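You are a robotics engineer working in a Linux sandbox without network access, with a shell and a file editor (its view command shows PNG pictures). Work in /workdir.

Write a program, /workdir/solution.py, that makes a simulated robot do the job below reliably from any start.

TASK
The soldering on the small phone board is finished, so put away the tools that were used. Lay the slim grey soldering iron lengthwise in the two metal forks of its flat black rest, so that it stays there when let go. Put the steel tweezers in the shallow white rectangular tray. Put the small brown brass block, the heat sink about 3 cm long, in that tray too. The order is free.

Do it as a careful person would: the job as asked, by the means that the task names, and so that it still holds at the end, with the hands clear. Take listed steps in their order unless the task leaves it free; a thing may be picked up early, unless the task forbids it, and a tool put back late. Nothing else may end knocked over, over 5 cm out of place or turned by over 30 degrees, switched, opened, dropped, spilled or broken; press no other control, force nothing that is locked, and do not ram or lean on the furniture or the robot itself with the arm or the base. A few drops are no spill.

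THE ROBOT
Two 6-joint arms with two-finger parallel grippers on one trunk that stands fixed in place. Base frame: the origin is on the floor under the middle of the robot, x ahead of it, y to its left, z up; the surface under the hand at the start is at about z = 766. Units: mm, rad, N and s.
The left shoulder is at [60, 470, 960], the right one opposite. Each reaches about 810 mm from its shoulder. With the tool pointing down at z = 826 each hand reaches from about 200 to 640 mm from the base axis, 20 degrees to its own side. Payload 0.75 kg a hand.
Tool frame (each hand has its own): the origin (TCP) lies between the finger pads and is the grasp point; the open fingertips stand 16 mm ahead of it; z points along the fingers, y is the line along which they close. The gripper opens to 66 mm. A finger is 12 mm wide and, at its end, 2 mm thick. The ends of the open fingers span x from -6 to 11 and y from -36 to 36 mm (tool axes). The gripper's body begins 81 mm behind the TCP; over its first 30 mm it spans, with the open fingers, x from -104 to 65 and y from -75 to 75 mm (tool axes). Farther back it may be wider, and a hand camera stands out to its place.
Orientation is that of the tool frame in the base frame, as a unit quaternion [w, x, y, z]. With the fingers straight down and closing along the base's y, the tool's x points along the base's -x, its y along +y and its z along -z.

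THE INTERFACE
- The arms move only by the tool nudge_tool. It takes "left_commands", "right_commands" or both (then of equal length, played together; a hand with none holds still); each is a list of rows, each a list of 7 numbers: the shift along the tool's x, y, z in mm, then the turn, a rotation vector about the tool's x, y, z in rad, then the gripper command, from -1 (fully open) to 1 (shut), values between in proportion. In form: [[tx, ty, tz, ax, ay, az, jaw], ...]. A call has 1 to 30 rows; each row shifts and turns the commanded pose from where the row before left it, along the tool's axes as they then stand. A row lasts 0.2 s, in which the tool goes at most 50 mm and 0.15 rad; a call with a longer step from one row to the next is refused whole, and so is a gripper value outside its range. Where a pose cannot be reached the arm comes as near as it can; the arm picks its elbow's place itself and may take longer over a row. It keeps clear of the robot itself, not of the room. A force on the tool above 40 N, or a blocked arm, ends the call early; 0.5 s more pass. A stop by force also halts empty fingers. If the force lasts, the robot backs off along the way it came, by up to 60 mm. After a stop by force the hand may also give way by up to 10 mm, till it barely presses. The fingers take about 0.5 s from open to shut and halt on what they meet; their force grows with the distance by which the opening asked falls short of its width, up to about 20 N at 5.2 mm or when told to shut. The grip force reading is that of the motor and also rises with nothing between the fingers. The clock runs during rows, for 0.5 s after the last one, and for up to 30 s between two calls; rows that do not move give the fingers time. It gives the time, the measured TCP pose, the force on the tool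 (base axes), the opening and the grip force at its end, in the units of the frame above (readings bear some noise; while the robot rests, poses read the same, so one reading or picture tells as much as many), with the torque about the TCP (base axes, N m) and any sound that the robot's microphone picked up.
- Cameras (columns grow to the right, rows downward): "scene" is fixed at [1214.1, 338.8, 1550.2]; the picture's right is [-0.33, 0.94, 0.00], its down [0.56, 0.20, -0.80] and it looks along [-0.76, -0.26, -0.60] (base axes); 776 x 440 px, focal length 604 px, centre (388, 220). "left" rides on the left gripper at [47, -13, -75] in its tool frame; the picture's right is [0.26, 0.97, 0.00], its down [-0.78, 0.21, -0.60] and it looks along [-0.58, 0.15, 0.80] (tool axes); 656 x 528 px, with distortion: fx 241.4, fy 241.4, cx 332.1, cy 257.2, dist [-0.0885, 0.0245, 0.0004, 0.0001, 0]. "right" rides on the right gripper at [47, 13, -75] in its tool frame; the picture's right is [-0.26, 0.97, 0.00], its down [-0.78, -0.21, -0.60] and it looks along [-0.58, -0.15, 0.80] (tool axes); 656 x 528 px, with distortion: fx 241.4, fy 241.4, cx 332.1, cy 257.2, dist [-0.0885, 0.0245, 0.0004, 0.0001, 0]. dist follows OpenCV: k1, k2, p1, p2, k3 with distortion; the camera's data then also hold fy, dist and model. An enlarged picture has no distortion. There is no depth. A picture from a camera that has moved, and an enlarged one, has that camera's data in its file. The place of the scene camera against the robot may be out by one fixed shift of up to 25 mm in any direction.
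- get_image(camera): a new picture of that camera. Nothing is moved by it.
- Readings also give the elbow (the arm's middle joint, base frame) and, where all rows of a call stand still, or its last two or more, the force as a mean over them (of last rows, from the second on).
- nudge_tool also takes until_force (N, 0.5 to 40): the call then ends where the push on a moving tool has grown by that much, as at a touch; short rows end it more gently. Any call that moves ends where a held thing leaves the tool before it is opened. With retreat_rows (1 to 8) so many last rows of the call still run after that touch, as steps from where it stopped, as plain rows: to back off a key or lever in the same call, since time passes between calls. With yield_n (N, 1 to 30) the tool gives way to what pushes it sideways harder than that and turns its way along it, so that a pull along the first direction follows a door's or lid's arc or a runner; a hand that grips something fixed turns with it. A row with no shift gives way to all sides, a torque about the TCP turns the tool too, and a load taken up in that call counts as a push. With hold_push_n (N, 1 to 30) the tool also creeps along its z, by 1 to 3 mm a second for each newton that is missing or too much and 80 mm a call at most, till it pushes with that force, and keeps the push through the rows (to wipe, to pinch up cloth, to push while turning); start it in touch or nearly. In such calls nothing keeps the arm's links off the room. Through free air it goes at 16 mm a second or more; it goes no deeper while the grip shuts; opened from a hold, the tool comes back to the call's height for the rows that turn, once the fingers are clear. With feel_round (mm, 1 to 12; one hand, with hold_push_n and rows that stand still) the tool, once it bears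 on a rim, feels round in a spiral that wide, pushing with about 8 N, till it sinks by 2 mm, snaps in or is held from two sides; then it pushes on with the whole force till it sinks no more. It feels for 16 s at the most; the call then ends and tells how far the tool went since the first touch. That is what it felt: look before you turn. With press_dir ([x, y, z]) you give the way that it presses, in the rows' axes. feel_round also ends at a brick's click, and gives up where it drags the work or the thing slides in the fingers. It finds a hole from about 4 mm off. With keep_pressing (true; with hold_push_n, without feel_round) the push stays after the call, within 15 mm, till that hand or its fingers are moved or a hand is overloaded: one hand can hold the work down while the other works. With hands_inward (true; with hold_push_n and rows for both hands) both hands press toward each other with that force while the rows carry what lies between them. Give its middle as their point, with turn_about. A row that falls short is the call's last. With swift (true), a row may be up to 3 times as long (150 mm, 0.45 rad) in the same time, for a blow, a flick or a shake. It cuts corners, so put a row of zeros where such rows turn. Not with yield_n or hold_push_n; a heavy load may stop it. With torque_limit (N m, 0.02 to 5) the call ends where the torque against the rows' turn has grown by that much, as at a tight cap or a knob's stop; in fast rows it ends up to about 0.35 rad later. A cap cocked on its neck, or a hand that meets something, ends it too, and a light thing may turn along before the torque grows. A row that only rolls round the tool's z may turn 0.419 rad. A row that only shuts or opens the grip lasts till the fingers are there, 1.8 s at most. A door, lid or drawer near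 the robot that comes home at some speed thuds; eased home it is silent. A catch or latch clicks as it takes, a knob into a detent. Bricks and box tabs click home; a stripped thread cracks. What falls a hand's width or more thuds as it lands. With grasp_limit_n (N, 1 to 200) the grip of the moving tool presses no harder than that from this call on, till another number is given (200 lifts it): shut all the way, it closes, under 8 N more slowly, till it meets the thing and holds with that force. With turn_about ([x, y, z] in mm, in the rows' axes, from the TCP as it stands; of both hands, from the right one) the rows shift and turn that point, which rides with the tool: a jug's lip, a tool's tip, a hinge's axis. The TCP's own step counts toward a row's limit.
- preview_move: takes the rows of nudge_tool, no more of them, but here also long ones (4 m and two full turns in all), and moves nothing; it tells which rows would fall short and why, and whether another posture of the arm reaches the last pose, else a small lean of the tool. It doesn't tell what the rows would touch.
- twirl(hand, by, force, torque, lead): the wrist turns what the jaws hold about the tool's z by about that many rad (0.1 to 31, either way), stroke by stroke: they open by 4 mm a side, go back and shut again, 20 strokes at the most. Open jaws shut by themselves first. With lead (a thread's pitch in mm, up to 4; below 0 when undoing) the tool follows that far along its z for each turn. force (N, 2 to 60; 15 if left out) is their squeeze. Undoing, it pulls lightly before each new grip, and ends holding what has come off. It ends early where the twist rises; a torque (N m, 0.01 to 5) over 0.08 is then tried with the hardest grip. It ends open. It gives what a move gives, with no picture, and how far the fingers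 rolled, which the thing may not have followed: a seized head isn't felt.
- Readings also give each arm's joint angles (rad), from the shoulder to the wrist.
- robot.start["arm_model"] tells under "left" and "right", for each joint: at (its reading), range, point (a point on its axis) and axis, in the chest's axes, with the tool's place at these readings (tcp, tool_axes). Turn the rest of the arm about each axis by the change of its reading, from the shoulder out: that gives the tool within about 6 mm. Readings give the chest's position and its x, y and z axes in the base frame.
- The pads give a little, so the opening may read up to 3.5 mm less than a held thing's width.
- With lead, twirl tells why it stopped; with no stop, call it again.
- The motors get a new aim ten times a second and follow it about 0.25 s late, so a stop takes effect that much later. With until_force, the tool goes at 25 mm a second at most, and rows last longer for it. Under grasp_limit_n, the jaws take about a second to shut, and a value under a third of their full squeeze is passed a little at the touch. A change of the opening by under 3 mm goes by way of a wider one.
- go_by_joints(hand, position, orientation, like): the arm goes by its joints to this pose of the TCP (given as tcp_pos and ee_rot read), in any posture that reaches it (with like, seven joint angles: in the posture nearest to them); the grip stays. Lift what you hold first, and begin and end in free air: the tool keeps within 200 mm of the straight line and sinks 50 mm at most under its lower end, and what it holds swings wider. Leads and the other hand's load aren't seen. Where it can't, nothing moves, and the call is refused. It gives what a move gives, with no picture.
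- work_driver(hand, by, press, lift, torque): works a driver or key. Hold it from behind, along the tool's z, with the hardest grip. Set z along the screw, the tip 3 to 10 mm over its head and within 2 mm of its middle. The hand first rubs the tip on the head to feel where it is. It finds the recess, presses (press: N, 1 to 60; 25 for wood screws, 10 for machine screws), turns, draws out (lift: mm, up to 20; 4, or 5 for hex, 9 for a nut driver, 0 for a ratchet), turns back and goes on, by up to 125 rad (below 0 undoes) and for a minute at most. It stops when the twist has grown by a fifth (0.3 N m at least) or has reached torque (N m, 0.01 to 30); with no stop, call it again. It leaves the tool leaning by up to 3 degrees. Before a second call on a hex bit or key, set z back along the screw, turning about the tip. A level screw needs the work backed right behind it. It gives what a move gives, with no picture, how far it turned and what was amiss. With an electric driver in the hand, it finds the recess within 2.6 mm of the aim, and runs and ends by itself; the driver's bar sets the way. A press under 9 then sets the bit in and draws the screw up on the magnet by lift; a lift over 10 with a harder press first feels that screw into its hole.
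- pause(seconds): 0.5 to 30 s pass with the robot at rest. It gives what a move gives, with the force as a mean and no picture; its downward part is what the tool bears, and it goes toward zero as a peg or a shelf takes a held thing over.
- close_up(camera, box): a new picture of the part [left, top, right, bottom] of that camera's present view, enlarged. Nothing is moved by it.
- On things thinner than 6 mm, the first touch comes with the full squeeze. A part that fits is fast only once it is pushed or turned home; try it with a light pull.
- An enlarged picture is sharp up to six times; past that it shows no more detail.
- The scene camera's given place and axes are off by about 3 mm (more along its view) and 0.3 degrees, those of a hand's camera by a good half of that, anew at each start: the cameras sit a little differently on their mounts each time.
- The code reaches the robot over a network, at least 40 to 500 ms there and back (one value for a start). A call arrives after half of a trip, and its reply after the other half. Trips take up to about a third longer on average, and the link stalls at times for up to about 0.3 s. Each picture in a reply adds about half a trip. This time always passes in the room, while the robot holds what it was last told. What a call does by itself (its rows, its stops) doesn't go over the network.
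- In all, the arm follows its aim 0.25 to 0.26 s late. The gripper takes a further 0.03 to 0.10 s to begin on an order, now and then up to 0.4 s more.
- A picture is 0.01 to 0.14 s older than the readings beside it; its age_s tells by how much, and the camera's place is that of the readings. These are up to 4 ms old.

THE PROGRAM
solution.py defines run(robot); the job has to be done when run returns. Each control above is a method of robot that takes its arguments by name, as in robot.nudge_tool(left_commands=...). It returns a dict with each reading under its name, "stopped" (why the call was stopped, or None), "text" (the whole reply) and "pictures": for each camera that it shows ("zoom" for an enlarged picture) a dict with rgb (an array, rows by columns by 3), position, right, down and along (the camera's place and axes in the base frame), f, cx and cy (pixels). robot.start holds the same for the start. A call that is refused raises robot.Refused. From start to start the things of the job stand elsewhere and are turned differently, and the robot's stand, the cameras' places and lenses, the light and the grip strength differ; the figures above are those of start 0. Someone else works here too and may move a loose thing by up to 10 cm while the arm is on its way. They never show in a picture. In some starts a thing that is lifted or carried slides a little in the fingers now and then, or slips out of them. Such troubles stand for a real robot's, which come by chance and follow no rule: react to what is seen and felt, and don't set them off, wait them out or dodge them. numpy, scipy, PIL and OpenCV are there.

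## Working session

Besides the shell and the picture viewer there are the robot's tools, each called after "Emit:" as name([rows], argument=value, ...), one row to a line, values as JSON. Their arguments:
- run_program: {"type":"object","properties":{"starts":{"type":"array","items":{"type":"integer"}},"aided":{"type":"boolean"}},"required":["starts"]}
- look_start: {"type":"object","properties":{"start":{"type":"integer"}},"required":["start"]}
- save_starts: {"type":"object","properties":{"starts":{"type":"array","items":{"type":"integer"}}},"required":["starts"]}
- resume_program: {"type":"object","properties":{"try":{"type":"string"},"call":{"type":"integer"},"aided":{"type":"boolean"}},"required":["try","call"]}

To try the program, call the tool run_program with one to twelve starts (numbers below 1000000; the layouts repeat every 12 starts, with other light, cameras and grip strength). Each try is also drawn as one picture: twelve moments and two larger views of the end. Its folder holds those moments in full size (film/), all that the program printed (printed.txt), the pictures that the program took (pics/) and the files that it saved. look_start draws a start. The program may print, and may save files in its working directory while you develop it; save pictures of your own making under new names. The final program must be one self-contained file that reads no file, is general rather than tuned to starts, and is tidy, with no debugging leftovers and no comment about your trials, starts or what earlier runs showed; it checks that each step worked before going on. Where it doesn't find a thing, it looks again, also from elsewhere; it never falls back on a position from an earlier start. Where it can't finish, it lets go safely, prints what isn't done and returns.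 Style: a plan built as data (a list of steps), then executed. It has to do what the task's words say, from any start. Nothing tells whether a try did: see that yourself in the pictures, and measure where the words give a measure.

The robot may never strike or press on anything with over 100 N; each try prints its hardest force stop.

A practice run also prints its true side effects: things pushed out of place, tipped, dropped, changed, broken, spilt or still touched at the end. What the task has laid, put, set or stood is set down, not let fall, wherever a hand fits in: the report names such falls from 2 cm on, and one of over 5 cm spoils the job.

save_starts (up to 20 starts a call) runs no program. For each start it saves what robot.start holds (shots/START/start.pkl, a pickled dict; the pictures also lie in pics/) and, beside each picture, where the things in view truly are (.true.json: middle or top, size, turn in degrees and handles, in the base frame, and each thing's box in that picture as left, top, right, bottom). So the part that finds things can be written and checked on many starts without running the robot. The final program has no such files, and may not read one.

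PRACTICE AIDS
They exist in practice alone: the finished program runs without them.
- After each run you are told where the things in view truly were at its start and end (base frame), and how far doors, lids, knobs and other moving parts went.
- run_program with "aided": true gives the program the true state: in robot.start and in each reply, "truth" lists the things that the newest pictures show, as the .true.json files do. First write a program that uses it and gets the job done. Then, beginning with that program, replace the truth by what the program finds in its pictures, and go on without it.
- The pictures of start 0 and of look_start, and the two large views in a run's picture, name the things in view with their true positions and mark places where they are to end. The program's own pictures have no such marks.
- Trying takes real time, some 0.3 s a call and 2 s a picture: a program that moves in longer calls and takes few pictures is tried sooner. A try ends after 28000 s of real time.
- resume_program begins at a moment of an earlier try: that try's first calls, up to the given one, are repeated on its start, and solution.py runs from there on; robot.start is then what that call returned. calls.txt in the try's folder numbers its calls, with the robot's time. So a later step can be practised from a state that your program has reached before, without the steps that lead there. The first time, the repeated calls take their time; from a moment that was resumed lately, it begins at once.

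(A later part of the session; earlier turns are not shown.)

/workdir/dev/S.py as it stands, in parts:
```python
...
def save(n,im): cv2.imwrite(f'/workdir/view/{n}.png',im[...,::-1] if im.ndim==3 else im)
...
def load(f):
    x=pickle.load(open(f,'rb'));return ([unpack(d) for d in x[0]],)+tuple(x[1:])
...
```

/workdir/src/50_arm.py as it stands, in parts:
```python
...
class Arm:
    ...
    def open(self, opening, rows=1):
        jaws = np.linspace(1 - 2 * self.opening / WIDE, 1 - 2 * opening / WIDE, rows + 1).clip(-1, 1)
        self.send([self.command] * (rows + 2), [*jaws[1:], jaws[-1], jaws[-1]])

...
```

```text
truly, parts that move: meter range dial turns from -120 (shut) to 120 (open) degrees: -0 at the start, -0 to -0 on the way, -0 at the end; meter max button slides from 0 (shut) to 2 (open) mm: -0 at the start, -0 to -0 on the way, -0 at the end; meter hold button slides from 0 (shut) to 2 (open) mm: -0 at the start, -0 to -0 on the way, -0 at the end; tweezer leaf turns from 0 (shut) to 10 (open) degrees: -0 at the start, -0 to 8.7 on the way, -0 at the end; iron temperature knob turns from -120 (shut) to 120 (open) degrees: 0 at the start, 0 to 0 on the way, 0 at the end; uv torch button slides from 0 (shut) to 2 (open) mm: -0 at the start, -0 to -0 on the way, -0 at the end; air flow knob turns from -120 (shut) to 120 (open) degrees: -120 at the start, -120 to -120 on the way, -120 at the end; iron switch slides from 0 (shut) to 12 (open) mm: -0 at the start, -0 to -0 on the way, -0 at the end
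Done: the soldering iron into the iron rest
Done: the tweezers into the tray
Done: the heat sink into the tray

start 1019: the program ran to its end; ended at 908 s after 394 calls; force stops 0; side effects: none; picture: runs/030_start1019/film.png
truly, at the start (base frame, mm): soldering iron middle [412.0, 15.0, 776.0], turned -27.0 degrees; iron rest top [496.0, -3.0, 803.0], turned 150.0 degrees; steel tweezers middle [461.0, 199.0, 775.0], turned 173.0 degrees; parts tray top [510.0, 270.0, 770.0], turned -92.0 degrees; brass heat sink middle [600.0, 178.0, 774.0], turned 147.0 degrees; hot air wand middle [432.0, 431.0, 902.0], turned -96.0 degrees; red test plug middle [430.0, 382.0, 811.0], turned -99.0 degrees; black test plug middle [421.0, 392.0, 805.0], turned -99.0 degrees; meter max button middle [508.0, 362.0, 802.0], slid to -0.0 (shut 0.0, open 2.0); tweezer leaf middle [452.0, 201.0, 775.0], turned to -0.0 degrees (shut 0.0, open 10.0); meter range dial middle [474.0, 393.0, 802.0], turned to -0.0 degrees (shut -120.0, open 120.0); parts tray middle [510.0, 270.0, 774.0], turned -90.0 degrees; multimeter middle [507.0, 386.0, 781.0], turned -99.0 degrees; glue cap middle [384.0, -209.0, 767.0], turned -93.0 degrees; sim holder middle [450.0, 124.0, 772.0], turned -83.0 degrees; phone main board middle [472.0, 133.0, 771.0], turned -83.0 degrees
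truly, at the end (base frame, mm): soldering iron middle [480.0, 9.0, 807.0], turned -118.0 degrees; iron rest top [496.0, -2.0, 803.0], turned 150.0 degrees; steel tweezers middle [516.0, 267.0, 775.0], turned 150.0 degrees; parts tray top [510.0, 270.0, 770.0], turned -92.0 degrees; brass heat sink middle [560.0, 218.0, 781.0], turned 153.0 degrees; hot air wand middle [432.0, 431.0, 902.0], turned -96.0 degrees; glue cap middle [384.0, -209.0, 767.0], turned -93.0 degrees; red test plug middle [430.0, 382.0, 811.0], turned -99.0 degrees; glue tube middle [442.0, -212.0, 775.0], turned -93.0 degrees; gold usb-c plug middle [438.0, -247.0, 763.0], turned -96.0 degrees; charging port board middle [442.0, -268.0, 760.0], turned -90.0 degrees; black test plug middle [421.0, 392.0, 805.0], turned -99.0 degrees; cable tag middle [445.0, -195.0, 762.0], turned -90.0 degrees; sim holder middle [450.0, 124.0, 772.0], turned -83.0 degrees; black usb-c plug middle [461.0, -188.0, 763.0], turned -86.0 degrees; phone main board middle [472.0, 133.0, 771.0], turned -83.0 degrees
truly, parts that move: meter max button slides from 0 (shut) to 2 (open) mm: -0 at the start, -0 to -0 on the way, -0 at the end; tweezer leaf turns from 0 (shut) to 10 (open) degrees: -0 at the start, -0 to 10.5 on the way, -0 at the end; meter range dial turns from -120 (shut) to 120 (open) degrees: -0 at the start, -0 to -0 on the way, -0 at the end; uv torch button slides from 0 (shut) to 2 (open) mm: -0 at the start, -0 to -0 on the way, -0 at the end
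Setback with the heat sink, at carry: it slipped out of the fingers
Setback with the heat sink, at find: no heat sink to be seen anywhere
Setback with the heat sink, at find: no heat sink to be seen anywhere
Setback with the heat sink, at choose_grasp: no hand can bring it to the tray
Setback with the heat sink, at choose_grasp: no hand can bring it to the tray
Done: the soldering iron into the iron rest
Done: the tweezers into the tray
NOT done: the heat sink into the tray

start 1020: the program ran to its end; ended at 345 s after 156 calls; force stops 0; side effects: none; picture: runs/030_start1020/film.png
truly, at the start (base frame, mm): soldering iron middle [362.0, -36.0, 776.0], turned -27.0 degrees; iron rest top [446.0, -51.0, 803.0], turned 150.0 degrees; steel tweezers middle [411.0, 148.0, 775.0], turned 172.0 degrees; parts tray top [460.0, 220.0, 770.0], turned -92.0 degrees; brass heat sink middle [596.0, 88.0, 774.0], turned -32.0 degrees; hot air wand middle [382.0, 381.0, 902.0], turned -96.0 degrees; red test plug middle [381.0, 332.0, 811.0], turned -99.0 degrees; black test plug middle [371.0, 342.0, 805.0], turned -99.0 degrees; iron rest middle [457.0, -57.0, 801.0], turned -119.0 degrees; dirty usb cable middle [454.0, -117.0, 771.0]; meter range dial middle [424.0, 343.0, 802.0], turned to -0.0 degrees (shut -120.0, open 120.0); meter max button middle [458.0, 312.0, 802.0], slid to -0.0 (shut 0.0, open 2.0); round opening pick middle [445.0, -150.0, 770.0], turned -90.0 degrees; tweezer leaf middle [402.0, 150.0, 775.0], turned to -0.0 degrees (shut 0.0, open 10.0); red backing film middle [465.0, -140.0, 770.0], turned -90.0 degrees; parts tray middle [460.0, 220.0, 774.0], turned -90.0 degrees
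truly, at the end (base frame, mm): soldering iron middle [431.0, -41.0, 807.0], turned -118.0 degrees; iron rest top [445.0, -51.0, 803.0], turned 150.0 degrees; steel tweezers middle [465.0, 222.0, 775.0], turned -152.0 degrees; parts tray top [461.0, 218.0, 770.0], turned -92.0 degrees; brass heat sink middle [476.0, 251.0, 774.0], turned 22.0 degrees; hot air wand middle [382.0, 381.0, 902.0], turned -96.0 degrees; red test plug middle [381.0, 332.0, 811.0], turned -99.0 degrees; black test plug middle [371.0, 342.0, 805.0], turned -99.0 degrees; glue cap middle [334.0, -259.0, 767.0], turned -93.0 degrees; glue tube middle [392.0, -262.0, 775.0], turned -93.0 degrees; cable tag middle [395.0, -245.0, 762.0], turned -90.0 degrees; meter range dial middle [424.0, 343.0, 802.0], turned to -0.0 degrees (shut -120.0, open 120.0); gold usb-c plug middle [388.0, -297.0, 763.0], turned -96.0 degrees; iron temperature knob middle [351.0, 462.0, 849.0], turned to 0.0 degrees (shut -120.0, open 120.0); black usb-c plug middle [411.0, -238.0, 763.0], turned -86.0 degrees; meter max button middle [458.0, 312.0, 802.0], slid to -0.0 (shut 0.0, open 2.0)
truly, parts that move: meter range dial turns from -120 (shut) to 120 (open) degrees: -0 at the start, -0 to -0 on the way, -0 at the end; meter max button slides from 0 (shut) to 2 (open) mm: -0 at the start, -0 to -0 on the way, -0 at the end; tweezer leaf turns from 0 (shut) to 10 (open) degrees: -0 at the start, -0 to 10.5 on the way, -0 at the end; iron temperature knob turns from -120 (shut) to 120 (open) degrees: 0 at the start, 0 to 0 on the way, 0 at the end; uv torch button slides from 0 (shut) to 2 (open) mm: -0 at the start, -0 to -0 on the way, -0 at the end; meter hold button slides from 0 (shut) to 2 (open) mm: -0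 at the start, -0 to -0 on the way, -0 at the end
Done: the soldering iron into the iron rest
Done: the tweezers into the tray
Done: the heat sink into the tray

start 1021: the program ran to its end; ended at 361 s after 157 calls; force stops 0; side effects: none; picture: runs/030_start1021/film.png
truly, at the start (base frame, mm): soldering iron middle [363.0, -36.0, 776.0], turned -26.0 degrees; iron rest top [446.0, -53.0, 803.0], turned 150.0 degrees; steel tweezers middle [411.0, 149.0, 775.0], turned 173.0 degrees; parts tray top [460.0, 220.0, 770.0], turned -92.0 degrees; brass heat sink middle [597.0, 118.0, 774.0], turned -75.0 degrees; hot air wand middle [382.0, 381.0, 902.0], turned -96.0 degrees; red test plug middle [380.0, 332.0, 811.0], turned -99.0 degrees; black test plug middle [371.0, 342.0, 805.0], turned -99.0 degrees; tweezer leaf middle [402.0, 151.0, 775.0], turned to -0.0 degrees (shut 0.0, open 10.0); meter max button middle [458.0, 312.0, 802.0], slid to -0.0 (shut 0.0, open 2.0); meter range dial middle [424.0, 343.0, 802.0], turned to -0.0 degrees (shut -120.0, open 120.0); iron rest middle [458.0, -59.0, 800.0], turned -119.0 degrees; parts tray middle [460.0, 220.0, 774.0], turned -90.0 degrees; dirty usb cable middle [454.0, -117.0, 771.0]; round opening pick middle [445.0, -150.0, 770.0], turned -90.0 degrees; red backing film middle [465.0, -140.0, 770.0], turned -90.0 degrees
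truly, at the end (base frame, mm): soldering iron middle [430.0, -42.0, 806.0], turned -117.0 degrees; iron rest top [446.0, -51.0, 803.0], turned 150.0 degrees; steel tweezers middle [466.0, 218.0, 775.0], turned 149.0 degrees; parts tray top [460.0, 220.0, 770.0], turned -92.0 degrees; brass heat sink middle [452.0, 255.0, 773.0], turned 19.0 degrees; hot air wand middle [382.0, 381.0, 902.0], turned -96.0 degrees; red test plug middle [380.0, 332.0, 811.0], turned -99.0 degrees; black test plug middle [371.0, 342.0, 805.0], turned -99.0 degrees; glue cap middle [334.0, -259.0, 767.0], turned -93.0 degrees; glue tube middle [392.0, -262.0, 775.0], turned -93.0 degrees; iron temperature knob middle [351.0, 463.0, 849.0], turned to 0.0 degrees (shut -120.0, open 120.0); meter range dial middle [424.0, 343.0, 802.0], turned to -0.0 degrees (shut -120.0, open 120.0); gold usb-c plug middle [388.0, -297.0, 763.0], turned -96.0 degrees; black usb-c plug middle [411.0, -238.0, 763.0], turned -86.0 degrees; meter max button middle [458.0, 312.0, 802.0], slid to -0.0 (shut 0.0, open 2.0); charging port board middle [392.0, -318.0, 760.0], turned -90.0 degrees
truly, parts that move: tweezer leaf turns from 0 (shut) to 10 (open) degrees: -0 at the start, -0 to 10.5 on the way, -0 at the end; meter max button slides from 0 (shut) to 2 (open) mm: -0 at the start, -0 to -0 on the way, -0 at the end; meter range dial turns from -120 (shut) to 120 (open) degrees: -0 at the start, -0 to -0 on the way, -0 at the end; uv torch button slides from 0 (shut) to 2 (open) mm: -0 at the start, -0 to -0 on the way, -0 at the end; iron temperature knob turns from -120 (shut) to 120 (open) degrees: 0 at the start, 0 to 0 on the way, 0 at the end; meter hold button slides from 0 (shut) to 2 (open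) mm: -0 at the start, -0 to -0 on the way, -0 at the end
Done: the soldering iron into the iron rest
Done: the tweezers into the tray
Done: the heat sink into the tray

start 1022: the program ran to its end; ended at 390 s after 160 calls; force stops 0; side effects: none; picture: runs/030_start1022/film.png
truly, at the start (base frame, mm): soldering iron middle [362.0, -36.0, 776.0], turned -27.0 degrees; iron rest top [446.0, -50.0, 803.0], turned 151.0 degrees; steel tweezers middle [411.0, 149.0, 775.0], turned 173.0 degrees; parts tray top [460.0, 220.0, 770.0], turned -92.0 degrees; brass heat sink middle [607.0, 95.0, 774.0], turned 35.0 degrees; hot air wand middle [382.0, 381.0, 902.0], turned -96.0 degrees; iron rest middle [458.0, -57.0, 801.0], turned -119.0 degrees; dirty usb cable middle [454.0, -117.0, 771.0]; red test plug middle [380.0, 332.0, 811.0], turned -99.0 degrees; round opening pick middle [445.0, -150.0, 770.0], turned -90.0 degrees; red backing film middle [465.0, -140.0, 770.0], turned -90.0 degrees; black test plug middle [371.0, 342.0, 805.0], turned -99.0 degrees; sim holder middle [400.0, 74.0, 772.0], turned -83.0 degrees; shield can middle [424.0, 66.0, 772.0], turned -83.0 degrees; meter range dial middle [424.0, 343.0, 802.0], turned to -0.0 degrees (shut -120.0, open 120.0); meter max button middle [458.0, 312.0, 802.0], slid to -0.0 (shut 0.0, open 2.0)
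truly, at the end (base frame, mm): soldering iron middle [430.0, -40.0, 807.0], turned -117.0 degrees; iron rest top [446.0, -50.0, 803.0], turned 151.0 degrees; steel tweezers middle [467.0, 218.0, 775.0], turned 151.0 degrees; parts tray top [460.0, 220.0, 770.0], turned -92.0 degrees; brass heat sink middle [482.0, 187.0, 776.0], turned 76.0 degrees; hot air wand middle [382.0, 381.0, 902.0], turned -96.0 degrees; red test plug middle [380.0, 332.0, 811.0], turned -99.0 degrees; glue cap middle [334.0, -259.0, 767.0], turned -93.0 degrees; black test plug middle [371.0, 342.0, 805.0], turned -99.0 degrees; glue tube middle [392.0, -262.0, 775.0], turned -93.0 degrees; gold usb-c plug middle [388.0, -297.0, 763.0], turned -96.0 degrees; black usb-c plug middle [411.0, -238.0, 763.0], turned -86.0 degrees; charging port board middle [392.0, -318.0, 760.0], turned -90.0 degrees; meter range dial middle [424.0, 343.0, 802.0], turned to -0.0 degrees (shut -120.0, open 120.0); meter max button middle [458.0, 312.0, 802.0], slid to -0.0 (shut 0.0, open 2.0); blue bit holder middle [446.0, -239.0, 763.0], turned -71.0 degrees
truly, parts that move: meter range dial turns from -120 (shut) to 120 (open) degrees: -0 at the start, -0 to -0 on the way, -0 at the end; meter max button slides from 0 (shut) to 2 (open) mm: -0 at the start, -0 to -0 on the way, -0 at the end; iron temperature knob turns from -120 (shut) to 120 (open) degrees: 0 at the start, 0 to 0 on the way, 0 at the end; tweezer leaf turns from 0 (shut) to 10 (open) degrees: -0 at the start, -0 to 10.5 on the way, -0 at the end; uv torch button slides from 0 (shut) to 2 (open) mm: -0 at the start, -0 to -0 on the way, -0 at the end
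Done: the soldering iron into the iron rest
Done: the tweezers into the tray
Done: the heat sink into the tray

start 1023: the program ran to its end; ended at 440 s after 200 calls; force stops 0; side effects: none; picture: runs/030_start1023/film.png
truly, at the start (base frame, mm): soldering iron middle [366.0, -87.0, 776.0], turned -23.0 degrees; iron rest top [447.0, -102.0, 804.0], turned 153.0 degrees; steel tweezers middle [411.0, 98.0, 775.0], turned 173.0 degrees; parts tray top [460.0, 170.0, 770.0], turned -92.0 degrees; brass heat sink middle [610.0, 57.0, 774.0], turned 82.0 degrees; hot air wand middle [382.0, 331.0, 902.0], turned -96.0 degrees; round opening pick middle [445.0, -200.0, 770.0], turned -90.0 degrees; dirty usb cable middle [454.0, -167.0, 771.0]; iron rest middle [459.0, -107.0, 801.0], turned -117.0 degrees; red backing film middle [465.0, -190.0, 770.0], turned -90.0 degrees; red test plug middle [381.0, 282.0, 811.0], turned -99.0 degrees; steel spudger middle [498.0, -309.0, 804.0], turned 121.0 degrees; glue tube middle [392.0, -312.0, 775.0], turned -93.0 degrees; black usb-c plug middle [411.0, -288.0, 763.0], turned -86.0 degrees; uv torch button middle [520.0, -227.0, 786.0], slid to -0.0 (shut 0.0, open 2.0); cable tag middle [395.0, -295.0, 762.0], turned -90.0 degrees
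truly, at the end (base frame, mm): soldering iron middle [432.0, -91.0, 807.0], turned -116.0 degrees; iron rest top [446.0, -100.0, 804.0], turned 152.0 degrees; steel tweezers middle [462.0, 173.0, 775.0], turned -150.0 degrees; parts tray top [460.0, 170.0, 770.0], turned -92.0 degrees; brass heat sink middle [470.0, 198.0, 774.0], turned 109.0 degrees; hot air wand middle [382.0, 331.0, 902.0], turned -96.0 degrees; red test plug middle [381.0, 282.0, 811.0], turned -99.0 degrees; black test plug middle [371.0, 292.0, 805.0], turned -99.0 degrees; iron temperature knob middle [351.0, 412.0, 849.0], turned to 0.0 degrees (shut -120.0, open 120.0); glue cap middle [334.0, -309.0, 767.0], turned -93.0 degrees; meter range dial middle [424.0, 293.0, 802.0], turned to -0.0 degrees (shut -120.0, open 120.0); glue tube middle [392.0, -312.0, 775.0], turned -93.0 degrees; air flow knob middle [348.0, 462.0, 849.0], turned to -120.0 degrees (shut -120.0, open 120.0); meter max button middle [458.0, 262.0, 802.0], slid to -0.0 (shut 0.0, open 2.0); iron switch middle [354.0, 411.0, 801.0], slid to -0.0 (shut 0.0, open 12.0); black usb-c plug middle [411.0, -288.0, 763.0], turned -86.0 degrees
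truly, parts that move: uv torch button slides from 0 (shut) to 2 (open) mm: -0 at the start, -0 to -0 on the way, -0 at the end; iron temperature knob turns from -120 (shut) to 120 (open) degrees: 0 at the start, 0 to 0 on the way, 0 at the end; meter range dial turns from -120 (shut) to 120 (open) degrees: -0 at the start, -0 to -0 on the way, -0 at the end; air flow knob turns from -120 (shut) to 120 (open) degrees: -120 at the start, -120 to -120 on the way, -120 at the end; meter max button slides from 0 (shut) to 2 (open) mm: -0 at the start, -0 to -0 on the way, -0 at the end; iron switch slides from 0 (shut) to 12 (open) mm: -0 at the start, -0 to -0 on the way, -0 at the end; tweezer leaf turns from 0 (shut) to 10 (open) degrees: -0 at the start, -0 to 10.5 on the way, -0 at the end; meter hold button slides from 0 (shut) to 2 (open) mm: -0 at the start, -0 to -0 on the way, -0 at the end
Setback with the soldering iron, at check: no iron rest in the place last seen
Setback with the soldering iron, at review: no iron rest in the place last seen
Done: the soldering iron into the iron rest
Done: the tweezers into the tray
Done: the heat sink into the tray
```

View /workdir/runs/030_start1019/film.png

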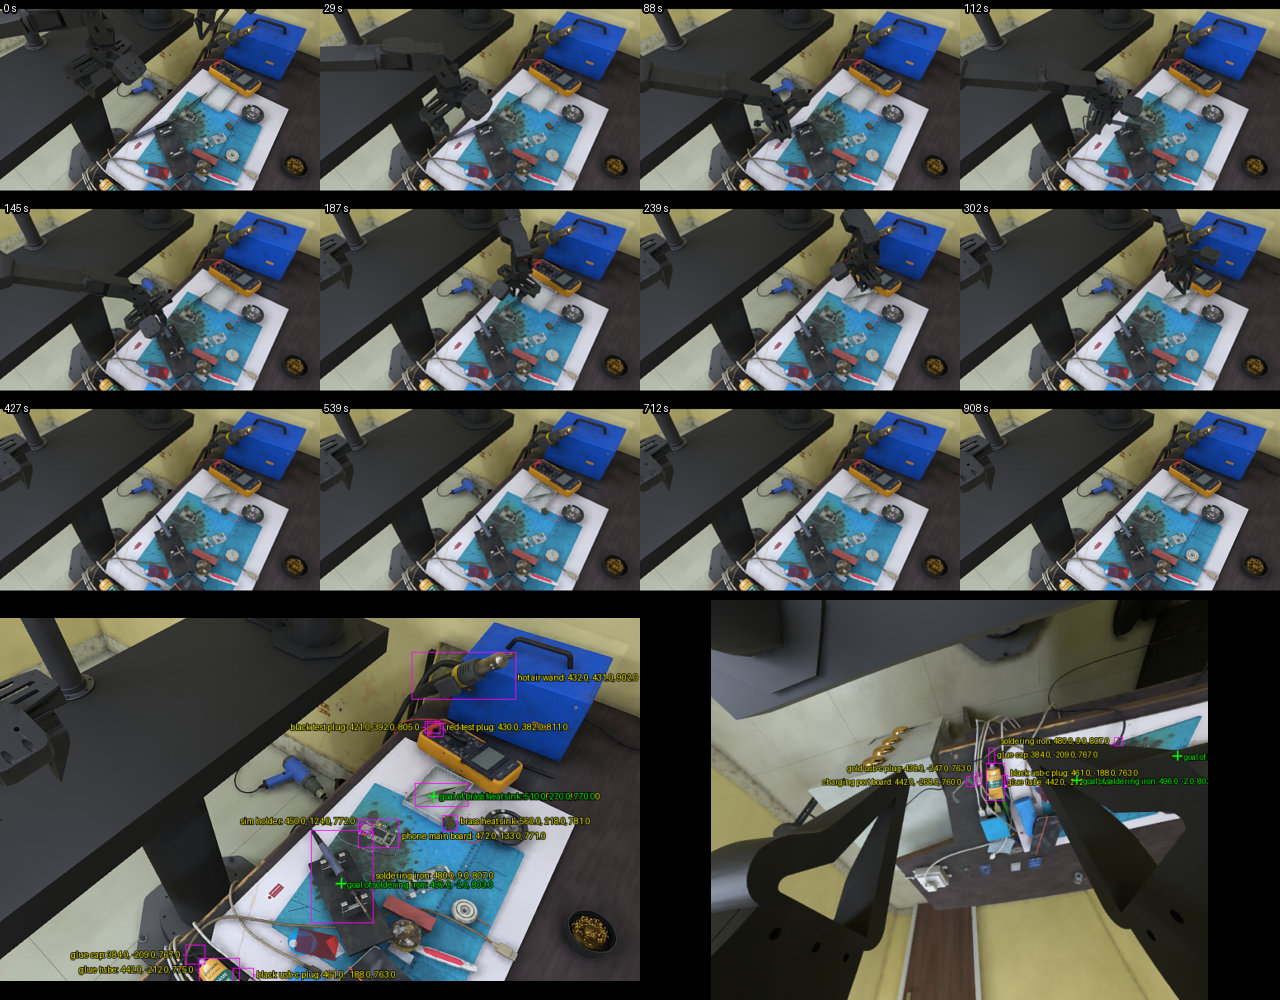

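```bash
cd /workdir && cp solution.py dev/final_b.py && cp -r src dev/src_v6 && ls runs/030_start1019 && ls runs/030_start1019/pics | grep png | tr '\n' ' ' && sed -n 125,200p runs/030_start1019/calls.txt | cut -c1-160; cat dev/pairs.py
```

```text
calls.txt
film
film.png
pics
printed.txt
solution.py
000_left.png 000_right.png 000_scene.png 005_zoom.png 006_zoom.png 007_zoom.png 008_zoom.png 009_zoom.png 010_zoom.png 013_left.png 014_zoom.png 016_left.png 017_zoom.png 021_right.png 022_zoom.png 025_right.png 026_zoom.png 034_right.png 035_zoom.png 041_right.png 042_zoom.png 045_right.png 046_zoom.png 054_right.png 055_zoom.png 063_right.png 064_zoom.png 070_right.png 071_zoom.png 075_right.png 076_zoom.png 084_right.png 085_zoom.png 094_left.png 095_zoom.png 099_left.png 100_zoom.png 102_left.png 103_zoom.png 111_left.png 112_zoom.png 116_left.png 117_zoom.png 119_left.png 120_zoom.png 123_left.png 124_zoom.png 130_left.png 131_zoom.png 139_left.png 140_zoom.png 145_left.png 146_zoom.png 149_left.png 150_zoom.png 157_left.png 158_zoom.png 167_zoom.png 168_zoom.png 169_zoom.png 170_zoom.png 171_zoom.png 172_zoom.png 173_zoom.png 174_zoom.png 175_zoom.png 177_left.png 178_zoom.png 181_left.png 182_zoom.png 185_right.png 186_zoom.png 188_right.png 189_zoom.png 191_zoom.png 193_zoom.png 194_zoom.png 195_zoom.png 196_zoom.png 197_zoom.png 198_zoom.png 199_zoom.png 200_zoom.png 202_left.png 203_zoom.png 205_left.png 206_zoom.png 211_right.png 212_zoom.png 214_right.png 215_zoom.png 217_zoom.png 219_zoom.png 220_zoom.png 221_zoom.png 222_zoom.png 223_zoom.png 224_zoom.png 225_zoom.png 226_zoom.png 228_left.png 229_zoom.png 231_left.png 232_zoom.png 235_right.png 236_zoom.png 238_right.png 239_zoom.png 242_zoom.png 244_zoom.png 245_zoom.png 246_zoom.png 247_zoom.png 248_zoom.png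 249_zoom.png 250_zoom.png 251_zoom.png 253_left.png 254_zoom.png 256_left.png 257_zoom.png 260_right.png 261_zoom.png 263_right.png 264_zoom.png 267_zoom.png 269_zoom.png 270_zoom.png 271_zoom.png 272_zoom.png 273_zoom.png 274_zoom.png 275_zoom.png 276_zoom.png 278_left.png 279_zoom.png 281_left.png 282_zoom.png 286_right.png 287_zoom.png 289_right.png 290_zoom.png 293_zoom.png 295_zoom.png 296_zoom.png 297_zoom.png 298_zoom.png 299_zoom.png 300_zoom.png 301_zoom.png 302_zoom.png 304_left.png 305_zoom.png 307_left.png 308_zoom.png 311_right.png 312_zoom.png 314_right.png 315_zoom.png 317_zoom.png 319_zoom.png 320_zoom.png 321_zoom.png 322_zoom.png 323_zoom.png 324_zoom.png 325_zoom.png 326_zoom.png 328_left.png 329_zoom.png 331_left.png 332_zoom.png 335_right.png 336_zoom.png 338_right.png 339_zoom.png 341_zoom.png 343_zoom.png 344_zoom.png 345_zoom.png 346_zoom.png 347_zoom.png 348_zoom.png 349_zoom.png 350_zoom.png 352_left.png 353_zoom.png 355_left.png 356_zoom.png 360_right.png 361_zoom.png 363_right.png 364_zoom.png 366_zoom.png 368_zoom.png 369_zoom.png 370_zoom.png 371_zoom.png 372_zoom.png 373_zoom.png 374_zoom.png 375_zoom.png 377_left.png 378_zoom.png 380_left.png 381_zoom.png 384_right.png 385_zoom.png 387_right.png 388_zoom.png 390_zoom.png 392_zoom.png 393_zoom.png 394_zoom.png 395_zoom.png 396_zoom.png 397_zoom.png 398_zoom.png 399_zoom.png 401_left.png 402_zoom.png 404_left.png 405_zoom.png 408_right.png 409_zoom.png 411_right.png 412_zoom.png 414_zoom.png 416_zoom.png 417_zoom.png 418_zoom.png 419_zoom.png 420_zoom.png 421_zoom.png 422_zoom.png 423_zoom.png 425_left.png 426_zoom.png 428_left.png 429_zoom.png 432_right.png 433_zoom.png 435_right.png 436_zoom.png 125 279.9 s nudge_tool
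126 281.7 s nudge_tool
127 283.7 s nudge_tool
128 286.7 s nudge_tool
129 289.4 s nudge_tool
130 289.6 s get_image
131 290.1 s close_up
132 294.1 s nudge_tool
133 298.1 s nudge_tool
134 300.2 s nudge_tool
135 302.3 s nudge_tool
136 304.4 s nudge_tool
137 308.9 s nudge_tool
138 310.5 s nudge_tool
139 310.7 s close_up
140 311.0 s close_up
141 311.3 s close_up
142 311.6 s close_up
143 311.9 s close_up
144 312.2 s close_up
145 312.5 s close_up
146 312.9 s close_up
147 313.1 s close_up
148 317.0 s nudge_tool
149 317.2 s get_image
150 317.5 s close_up
151 320.6 s nudge_tool
152 320.8 s get_image
153 321.1 s close_up
154 325.3 s nudge_tool
155 329.4 s nudge_tool
156 329.6 s get_image
157 329.9 s close_up
158 332.5 s nudge_tool
159 332.7 s get_image
160 333.0 s close_up
161 337.0 s nudge_tool
162 367.3 s close_up
163 367.6 s close_up
164 367.9 s close_up
165 368.3 s close_up
166 368.6 s close_up
167 369.0 s close_up
168 369.3 s close_up
169 369.7 s close_up
170 370.0 s close_up
171 374.0 s nudge_tool
172 374.2 s get_image
173 374.5 s close_up
174 377.4 s nudge_tool
175 377.7 s get_image
176 378.0 s close_up
177 379.8 s nudge_tool
178 384.1 s nudge_tool
179 388.8 s nudge_tool
180 389.0 s get_image
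181 389.3 s close_up
182 391.9 s nudge_tool
183 392.1 s get_image
184 392.4 s close_up
185 396.9 s nudge_tool
186 427.0 s close_up
187 427.3 s close_up
188 427.7 s close_up
189 428.0 s close_up
190 428.3 s close_up
191 428.6 s close_up
192 429.0 s close_up
193 429.3 s close_up
194 429.6 s close_up
195 433.8 s nudge_tool
196 434.0 s get_image
197 434.3 s close_up
198 437.3 s nudge_tool
199 437.5 s get_image
200 437.8 s close_up
import sys
from PIL import Image
rows=[]
for a in sys.argv[1:]:
    r,n=a.split(':'); n=int(n)
    import glob
    l=Image.open(glob.glob(f'runs/{r}/pics/{n:03d}_*.png')[0]).crop((212,130,452,330)).resize((360,300))
    z=Image.open(f'runs/{r}/pics/{n+1:03d}_zoom.png'); z=z.crop((124,0,652,440)).resize((360,300))
    rows+= [l,z]
W=Image.new('RGB',(1440,300*((len(rows)+3)//4)))
for i,im in enumerate(rows): W.paste(im.point(lambda v:255*(v/255)**.7),((i%4)*360,(i//4)*300))
W.save('/tmp/a.png')
```

```bash
cd /workdir && cat > /tmp/v.py <<'E'
import json,glob,numpy as np,sys
from PIL import Image
r='runs/030_start1019/pics/'
P=np.array([560,218,781.])
ims=[]
for n in [157,158,170,171,172,173,174,175,178,181,182,205,206,189]:
    f=glob.glob(r+f'{n:03d}_*.png')[0]; j=json.load(open(f[:-4]+'.json'))
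    d=P-np.array(j['position']); z=d@j['along']; u=j['f']*(d@j['right'])/z+j['cx']; v=j['f']*(d@j['down'])/z+j['cy']
    im=Image.open(f); s=55*j['f']/z
    if n in(157,158):
        ims.append((im.crop((212,110,452,350)) if n==157 else im.crop((168,0,608,440))).resize((320,320))); continue
    if 0<u<im.width and 0<v<im.height: ims.append(im.crop((int(u-s),int(v-s),int(u+s),int(v+s))).resize((320,320),Image.BICUBIC)); print(n)
W=Image.new('RGB',(1280,320*((len(ims)+3)//4)))
for i,im in enumerate(ims): W.paste(im.point(lambda v:255*(v/255)**.7),((i%4)*320,(i//4)*320))
W.save('/tmp/a.png')
E
python3 /tmp/v.py
```

```text
170
171
173
174
181
182
205
206
```

View /tmp/a.png

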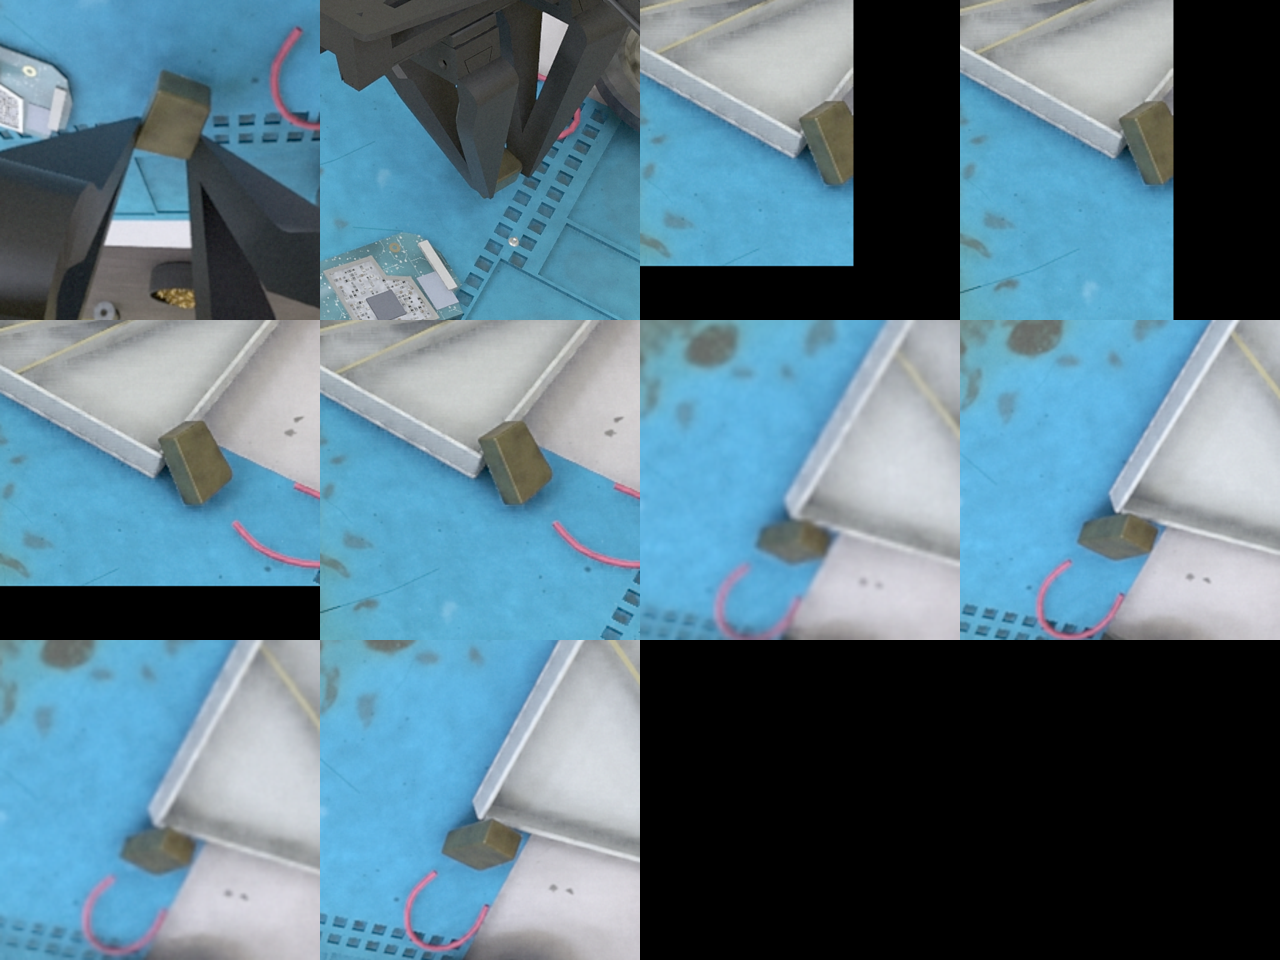

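```bash
cd /workdir && grep -H -i "slipped\|not to be seen in the fingers\|missed it" runs/*/printed.txt | cut -c1-170; ls runs | wc -l; cat dev/t57.py; cat dev/exp_shake.py; cat dev/devtail.py; cat dev/build.py
```

```text
runs/012_start38/printed.txt:Setback with the tweezers, at set_down: it slipped out of the fingers
runs/012_start38/printed.txt:Setback with the tweezers, at take: it slipped out of the fingers
runs/014_start82/printed.txt:Setback with the soldering iron, at carry: it slipped out of the fingers
runs/014_start82/printed.txt:Setback with the tweezers, at carry: it slipped out of the fingers
runs/014_start82/printed.txt:Setback with the heat sink, at carry: it slipped out of the fingers
runs/014_start83/printed.txt:Setback with the soldering iron, at carry: it slipped out of the fingers
runs/014_start83/printed.txt:Setback with the tweezers, at carry: it slipped out of the fingers
runs/014_start83/printed.txt:Setback with the heat sink, at carry: it slipped out of the fingers
runs/014_start84/printed.txt:Setback with the soldering iron, at carry: it slipped out of the fingers
runs/014_start84/printed.txt:Setback with the tweezers, at carry: it slipped out of the fingers
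runs/014_start84/printed.txt:Setback with the heat sink, at carry: it slipped out of the fingers
runs/014_start85/printed.txt:Setback with the soldering iron, at carry: it slipped out of the fingers
runs/014_start85/printed.txt:Setback with the tweezers, at carry: it slipped out of the fingers
runs/014_start85/printed.txt:Setback with the heat sink, at carry: it slipped out of the fingers
runs/016_start86/printed.txt:Setback with the soldering iron, at carry: it slipped out of the fingers
runs/016_start86/printed.txt:Setback with the tweezers, at carry: it slipped out of the fingers
runs/016_start86/printed.txt:Setback with the heat sink, at carry: it slipped out of the fingers
runs/016_start87/printed.txt:Setback with the soldering iron, at carry: it slipped out of the fingers
runs/016_start87/printed.txt:Setback with the tweezers, at carry: it slipped out of the fingers
runs/016_start87/printed.txt:Setback with the heat sink, at carry: it slipped out of the fingers
runs/016_start88/printed.txt:Setback with the soldering iron, at carry: it slipped out of the fingers
runs/016_start88/printed.txt:Setback with the tweezers, at carry: it slipped out of the fingers
runs/016_start88/printed.txt:Setback with the heat sink, at carry: it slipped out of the fingers
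runs/016_start89/printed.txt:Setback with the soldering iron, at carry: it slipped out of the fingers
runs/016_start89/printed.txt:Setback with the tweezers, at carry: it slipped out of the fingers
runs/016_start89/printed.txt:Setback with the heat sink, at carry: it slipped out of the fingers
runs/016_start90/printed.txt:Setback with the soldering iron, at carry: it slipped out of the fingers
runs/016_start90/printed.txt:Setback with the tweezers, at carry: it slipped out of the fingers
runs/016_start90/printed.txt:Setback with the heat sink, at carry: it slipped out of the fingers
runs/017_start90/printed.txt:Setback with the soldering iron, at carry: it slipped out of the fingers
runs/017_start90/printed.txt:Setback with the tweezers, at carry: it slipped out of the fingers
runs/017_start90/printed.txt:Setback with the heat sink, at carry: it slipped out of the fingers
runs/017_start90/printed.txt:Setback with the heat sink, at set_down: it slipped out of the fingers
runs/017_start91/printed.txt:Setback with the soldering iron, at carry: it slipped out of the fingers
runs/017_start91/printed.txt:Setback with the tweezers, at carry: it slipped out of the fingers
runs/017_start91/printed.txt:Setback with the heat sink, at carry: it slipped out of the fingers
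runs/017_start92/printed.txt:Setback with the soldering iron, at carry: it slipped out of the fingers
runs/017_start92/printed.txt:Setback with the tweezers, at carry: it slipped out of the fingers
runs/017_start92/printed.txt:Setback with the heat sink, at carry: it slipped out of the fingers
runs/017_start93/printed.txt:Setback with the soldering iron, at carry: it slipped out of the fingers
runs/017_start93/printed.txt:Setback with the tweezers, at carry: it slipped out of the fingers
runs/017_start93/printed.txt:Setback with the heat sink, at carry: it slipped out of the fingers
runs/018_start93/printed.txt:Setback with the soldering iron, at carry: it slipped out of the fingers
runs/018_start93/printed.txt:Setback with the tweezers, at carry: it slipped out of the fingers
runs/018_start93/printed.txt:Setback with the heat sink, at carry: it slipped out of the fingers
runs/018_start94/printed.txt:Setback with the soldering iron, at carry: it slipped out of the fingers
runs/018_start94/printed.txt:Setback with the tweezers, at carry: it slipped out of the fingers
runs/018_start94/printed.txt:Setback with the heat sink, at carry: it slipped out of the fingers
runs/018_start95/printed.txt:Setback with the soldering iron, at carry: it slipped out of the fingers
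runs/018_start95/printed.txt:Setback with the tweezers, at carry: it slipped out of the fingers
runs/018_start96/printed.txt:Setback with the soldering iron, at carry: it slipped out of the fingers
runs/018_start96/printed.txt:Setback with the tweezers, at carry: it slipped out of the fingers
runs/018_start96/printed.txt:Setback with the heat sink, at carry: it slipped out of the fingers
runs/018_start97/printed.txt:Setback with the soldering iron, at carry: it slipped out of the fingers
runs/018_start97/printed.txt:Setback with the tweezers, at carry: it slipped out of the fingers
runs/018_start97/printed.txt:Setback with the heat sink, at carry: it slipped out of the fingers
runs/018_start98/printed.txt:Setback with the soldering iron, at carry: it slipped out of the fingers
runs/018_start98/printed.txt:Setback with the tweezers, at carry: it slipped out of the fingers
runs/018_start98/printed.txt:Setback with the heat sink, at carry: it slipped out of the fingers
runs/019_start107/printed.txt:Setback with the heat sink, at take: the fingers missed it
runs/019_start99/printed.txt:Setback with the heat sink, at take: the fingers missed it
runs/025_start1002/printed.txt:Setback with the heat sink, at carry: it slipped out of the fingers
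runs/025_start1002/printed.txt:Setback with the heat sink, at carry: it slipped out of the fingers
runs/025_start1010/printed.txt:Setback with the heat sink, at carry: it slipped out of the fingers
runs/025_start1010/printed.txt:Setback with the heat sink, at carry: it slipped out of the fingers
runs/025_start1011/printed.txt:Setback with the heat sink, at carry: it slipped out of the fingers
runs/029_start129/printed.txt:25.0 (1, 2.4, 38) [ 0.1 15.   3.6 -0.1  7.  -2. ] 23.8 it slipped out of the fingers
runs/030_start1019/printed.txt:Setback with the heat sink, at carry: it slipped out of the fingers
93
import glob,re,sys,numpy as np
np.set_printoptions(precision=1,suppress=True,linewidth=200)
from collections import Counter
N=Counter()
for f in sorted(glob.glob('runs/0*/log.txt')):
    if int(f[5:8])<int(sys.argv[1]): continue
    step='';g='';o=None
    for l in open(f):
        if 'STEP' in l:
            step=l.split('STEP ')[1].strip()
            if step.startswith('carry'): N[step]+=1
        m=re.search(r'detect heat sink .*@(.*?),',l)
        if m: yaw=float(m[1])
        m=re.search(r'grasp (\w+) \(.*?\] ([\d.]+) .*yaw (\S+) z \[(.*?)\] span (\d+)',l)
        if m: z=np.array(m[4].split(),float); g=f"w {m[2]} rel {(float(m[3])-yaw+180)%360-180:5.0f} lean {np.degrees(np.arccos(-z[2].clip(-1,1))):3.0f}"
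        if 'left the tool' in l or 'slipped' in l and 'FAULT' not in open(f).read(): print(f[5:-8],step,g,l[:90].strip())
        m=re.search(r'inspect .*\) \[(.*?)\].*opening (\S+)',l)
        if m:
            d=np.array(m[1].split(),float)
            if step.startswith('set_down') and (np.linalg.norm(d[:3])>2.5 or abs(float(m[2])-o)>0.25 and 'heat' in step): print(f[5:-8],l.split()[0],step,g if 'heat' in step else '',d,o,m[2])
            o=float(m[2])
print(N)

def _run(robot):
    worker = Worker(robot); job = JOBS[2]; arm = worker.arms[0]
    def truth():
        return np.array(_D['truth'][('brass heat sink', False)], float)
    def grasp(u, depth, lean):
        pose = worker.places[BLOCK]; out = unit((pose.p - arm.shoulder) * (1, 1, 0))
        fwd, half, width = max([(-EX, 11.6, 18.), (EY, 8.4, 25.), (EX, 12.2, 17.5), (-EY, 8.4, 24.5)], key=lambda o: out @ pose.R @ o[0] + 0.3 * (o[2] in (18, 25)))
        axes = pointing(bearing(pose.R @ fwd), lean * DEG)
        low = pose(fwd * (half - u)) - depth * UP
        tool = Pose(low - axes @ TIP_CORNERS[1], axes)
        rel = pose.inverse() @ tool
        return Grasp(arm, Hold(tuple(rel(PAD)), np.cross(UP, fwd), width, depth, 0), rel)
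    fresh = False
    for trial in TRIALS:
        for _ in range(3):
            try:
                if not fresh:
                    worker.look_round(job); worker.find(job); worker.grasp = grasp(*trial); worker.approach(job); fresh = True
                else:
                    worker.grasp = grasp(*trial)
                    for h in (14, 4):
                        arm.move((worker.places[BLOCK] @ worker.grasp.tool).raised(h), 6, 1.5, strokes=3)
                    worker.eyes.confirm(BLOCK, worker.eyes.look(arm, BLOCK), doubt=1.5)
                    arm.move(worker.places[BLOCK] @ worker.grasp.tool, 3, 0.5, strokes=6)
                break
            except Setback as e:
                print(e); fresh = False
        place, t0 = worker.places[BLOCK], truth()
        tips = (place.inverse() @ arm.tool)(TIP_CORNERS).ravel().round(1)
        opens = []
        try:
            worker.take(job); g0 = arm.grip; opens.append(arm.opening); base = arm.tool; slid = (truth() - t0)[:2]
            side = unit((arm.shoulder - base.p) * (1, 1, 0))
            for k in range(8):
                arm.move(Pose(base.p + side * 50 * (1 - k % 2), base.R), 16, 6, strokes=1); opens.append(arm.opening)
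            worker.eyes.inspect(arm, worker.eyes.look(arm))
            res = ((arm.grip - g0) * [1, 1, 1, 57, 57, 57]).round(1)
            arm.move(place.raised(1) @ arm.grip.inverse(), 4, 1.5, strokes=3)
            arm.load = None; arm.open(worker.grasp.hold.width + OPEN_BY, rows=5)
            arm.move(arm.tool.raised(12), 6, 3, strokes=1)
            d = truth() - t0
            worker.places[BLOCK] = place.moved(np.r_[d[:2], 0, 0, 0, d[3] * DEG])
        except Setback as e:
            res = e; fresh = False
            if arm.load: worker.put_back(job)
        print(worker.grasp.hold.width, trial, tips, *opens, res)
    arm.park()


# ======== development only
import pickle, time, traceback
FAULT = ()
np.set_printoptions(suppress=True, precision=2, linewidth=200)
_D = dict(f=None, ims=[], n=0, clock=0, calls=0, truth={}, t0=time.time())
def LOG(*a, quiet=0):
    if a[0] == 'STEP': _D['step'] = a[1:]
    if _D['f'] is None: _D['f'] = open('log.txt', 'w')
    def c(x):
        if isinstance(x, Pose): return f"{x.p}@{bearing(x.R[:,0])/DEG:.1f},{x.R[2,:2]/DEG}"
        if isinstance(x, (list, tuple)): return '(' + ' '.join(map(c, x)) + ')'
        if isinstance(x, (float, np.floating)): return f"{x:.3f}".rstrip('0')
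        return str(x)
    print(f"{_D['calls']} {_D['clock']:.0f}s", *map(c, a), file=_D['f'], flush=True)
def POSE(arm, t):
    r = arm.reading(t)
    return f"{t.p} yaw {bearing(t.R[:,1])/DEG-90:.0f} z {t.R[:,2]} span {norm(arm.wrist(r)-arm.shoulder):.0f} q {arm.joints(r)[0]}"
def _pack(v):
    return dict(rgb=cv2.imencode('.png', v.rgb)[1], clear=cv2.imencode('.png', v.clear)[1], pose=tuple(v.pose), focal=v.focal, centre=v.centre, dist=v.dist, white=v.white)
def SAVE(name, x):
    _D['n'] += 1
    pickle.dump(([_pack(v) for v in x[0]],) + tuple(x[1:]), open(f"{name}{_D['calls']:03d}.pkl", 'wb'))
def SHOW(text, views, shape, pose):
    row = []
    if not text.startswith('find'): SAVE(text.replace(' ', '_')[:14] + '_', (views, text, tuple(pose)))
    for view in views[:2]:
        u = view.project(pose(shape(pose.inverse()(view.pose.p))[0]))
        lo = np.maximum(u.min(0) - 40, 0); hi = np.minimum(u.max(0) + 40, view.rgb.shape[1::-1])
        if (hi - lo).min() < 20: lo, hi = np.zeros(2), np.array(view.rgb.shape[1::-1], float)
        k = ((400, 260) / (hi - lo)).min(); lo = (lo + hi) / 2 - np.array((200, 130)) / k
        im = cv2.warpAffine((255 * (view.rgb / 255.) ** .75).astype(np.uint8), np.array([[k, 0, -k * lo[0]], [0, k, -k * lo[1]]]), (400, 260))
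        for a in ((u - lo) * k)[::2]: cv2.circle(im, tuple((a.clip(-1e4, 1e4) * 4).round().astype(int).tolist()), 3, (255, 0, 0), -1, cv2.LINE_AA, 2)
        row.append(im)
    while len(row) < 2: row.append(np.zeros((260, 400, 3), np.uint8))
    im = np.hstack(row); cv2.putText(im, f"{_D['calls']} {text}", (4, 14), 0, .5, (255, 255, 0), 1)
    cv2.imwrite(f"show{len(_D['ims']):03d}_{_D['calls']}.jpg", im[..., ::-1]); _D['ims'].append(0)
def _slim(r):
    r = dict(r); r['pictures'] = {c: {**p, 'rgb': cv2.imencode('.png', np.ascontiguousarray(p['rgb'], np.uint8))[1]} for c, p in (r.get('pictures') or {}).items()}
    return r
class _Spy:
    def __init__(s, r): s.r = r; s.start = r.start; s.Refused = r.Refused
    def __getattr__(s, n):
        def f(**k):
            st = _D.get('step', ('', ''))
            if FAULT and n == 'nudge_tool' and st[0] == 'carry' and st[1] in FAULT and st not in _D and len(list(k.values())[0]) > 14:
                _D[st] = 1; (h, rows), = k.items()
                rng = np.random.default_rng(int(abs(s.start['left_tcp_pos'][0]) * 10) + len(st[1]))
                cut = int(rng.uniform(0.15, 1) * len(rows)); o = s.r.nudge_tool(**{h: rows[:cut]})[h[:-8] + 'opening']
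                s.r.nudge_tool(**{h: [[0] * 6 + [1 - (o + (13 if o < 6 else 5)) / 33]] * 4 + [[0] * 6 + [1]] * 2})
                LOG('FAULT', st, cut, len(rows)); r = dict(f(**{h: [[0] * 6 + [1]]})); a = h[:-8]; s.r.go_by_joints(hand=a[:-1], position=r[a + 'tcp_pos'], orientation=r[a + 'ee_rot'], like=r[a + 'joint angles']); r['stopped'] = 'injected'
                return r
            r = getattr(s.r, n)(**k); _D['calls'] += 1; _D['clock'] = r.get('clock', _D['clock'])
            if _D['calls'] < 32: _D.setdefault('rec', [('start', {}, _slim(s.start))]).append((n, k, _slim(r)))
            for h in ('left', 'right'):
                if h + '_commands' in k and norm(np.array(r[h + '_ft_force'])) > 32: LOG('    force', r[h + '_ft_force'])
            for t in r.get('truth') or []:
                if t['name'] in ('soldering iron', 'iron rest', 'steel tweezers', 'parts tray', 'brass heat sink'):
                    key = t['name'], 'top' in t; v = [*t.get('centre', t.get('top')), t.get('yaw')]
                    if _D['truth'].get(key) != v: LOG('    TRUTH', t['name'], v); _D['truth'][key] = v
            return r
        return f
_carry = Worker.carry
def carry(self, job):
    if FAULT and ('carry', job.thing.name) in _D and job not in _D and job.thing is not BLOCK:
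        _D[job] = 1; self.places[job.home] = self.places[job.home].moved(np.array([-12, -30, 0, 0, 0, 0.])); LOG('FAULT belief')
    _carry(self, job)
PUT_AWAY[3] = carry
_run = run
def run(robot):
    try:
        _run(_Spy(robot))
    except Exception: LOG(traceback.format_exc()); raise
    finally: pickle.dump(_D['rec'], open('rec.pkl', 'wb')); LOG('END real', time.time() - _D['t0'], 'cpu', time.process_time())
import glob,sys
s=''.join(open(f).read() for f in sorted(glob.glob('/workdir/src/*.py')))
if sys.argv[1:]==['final']: s=''.join(l for l in s.splitlines(True) if not l.rstrip().endswith('#DEV'))
else: s+=open('/workdir/dev/devtail.py').read()
compile(s,'solution.py','exec');open('/workdir/solution.py','w').write(s);print(len(s.splitlines()),'lines')
```

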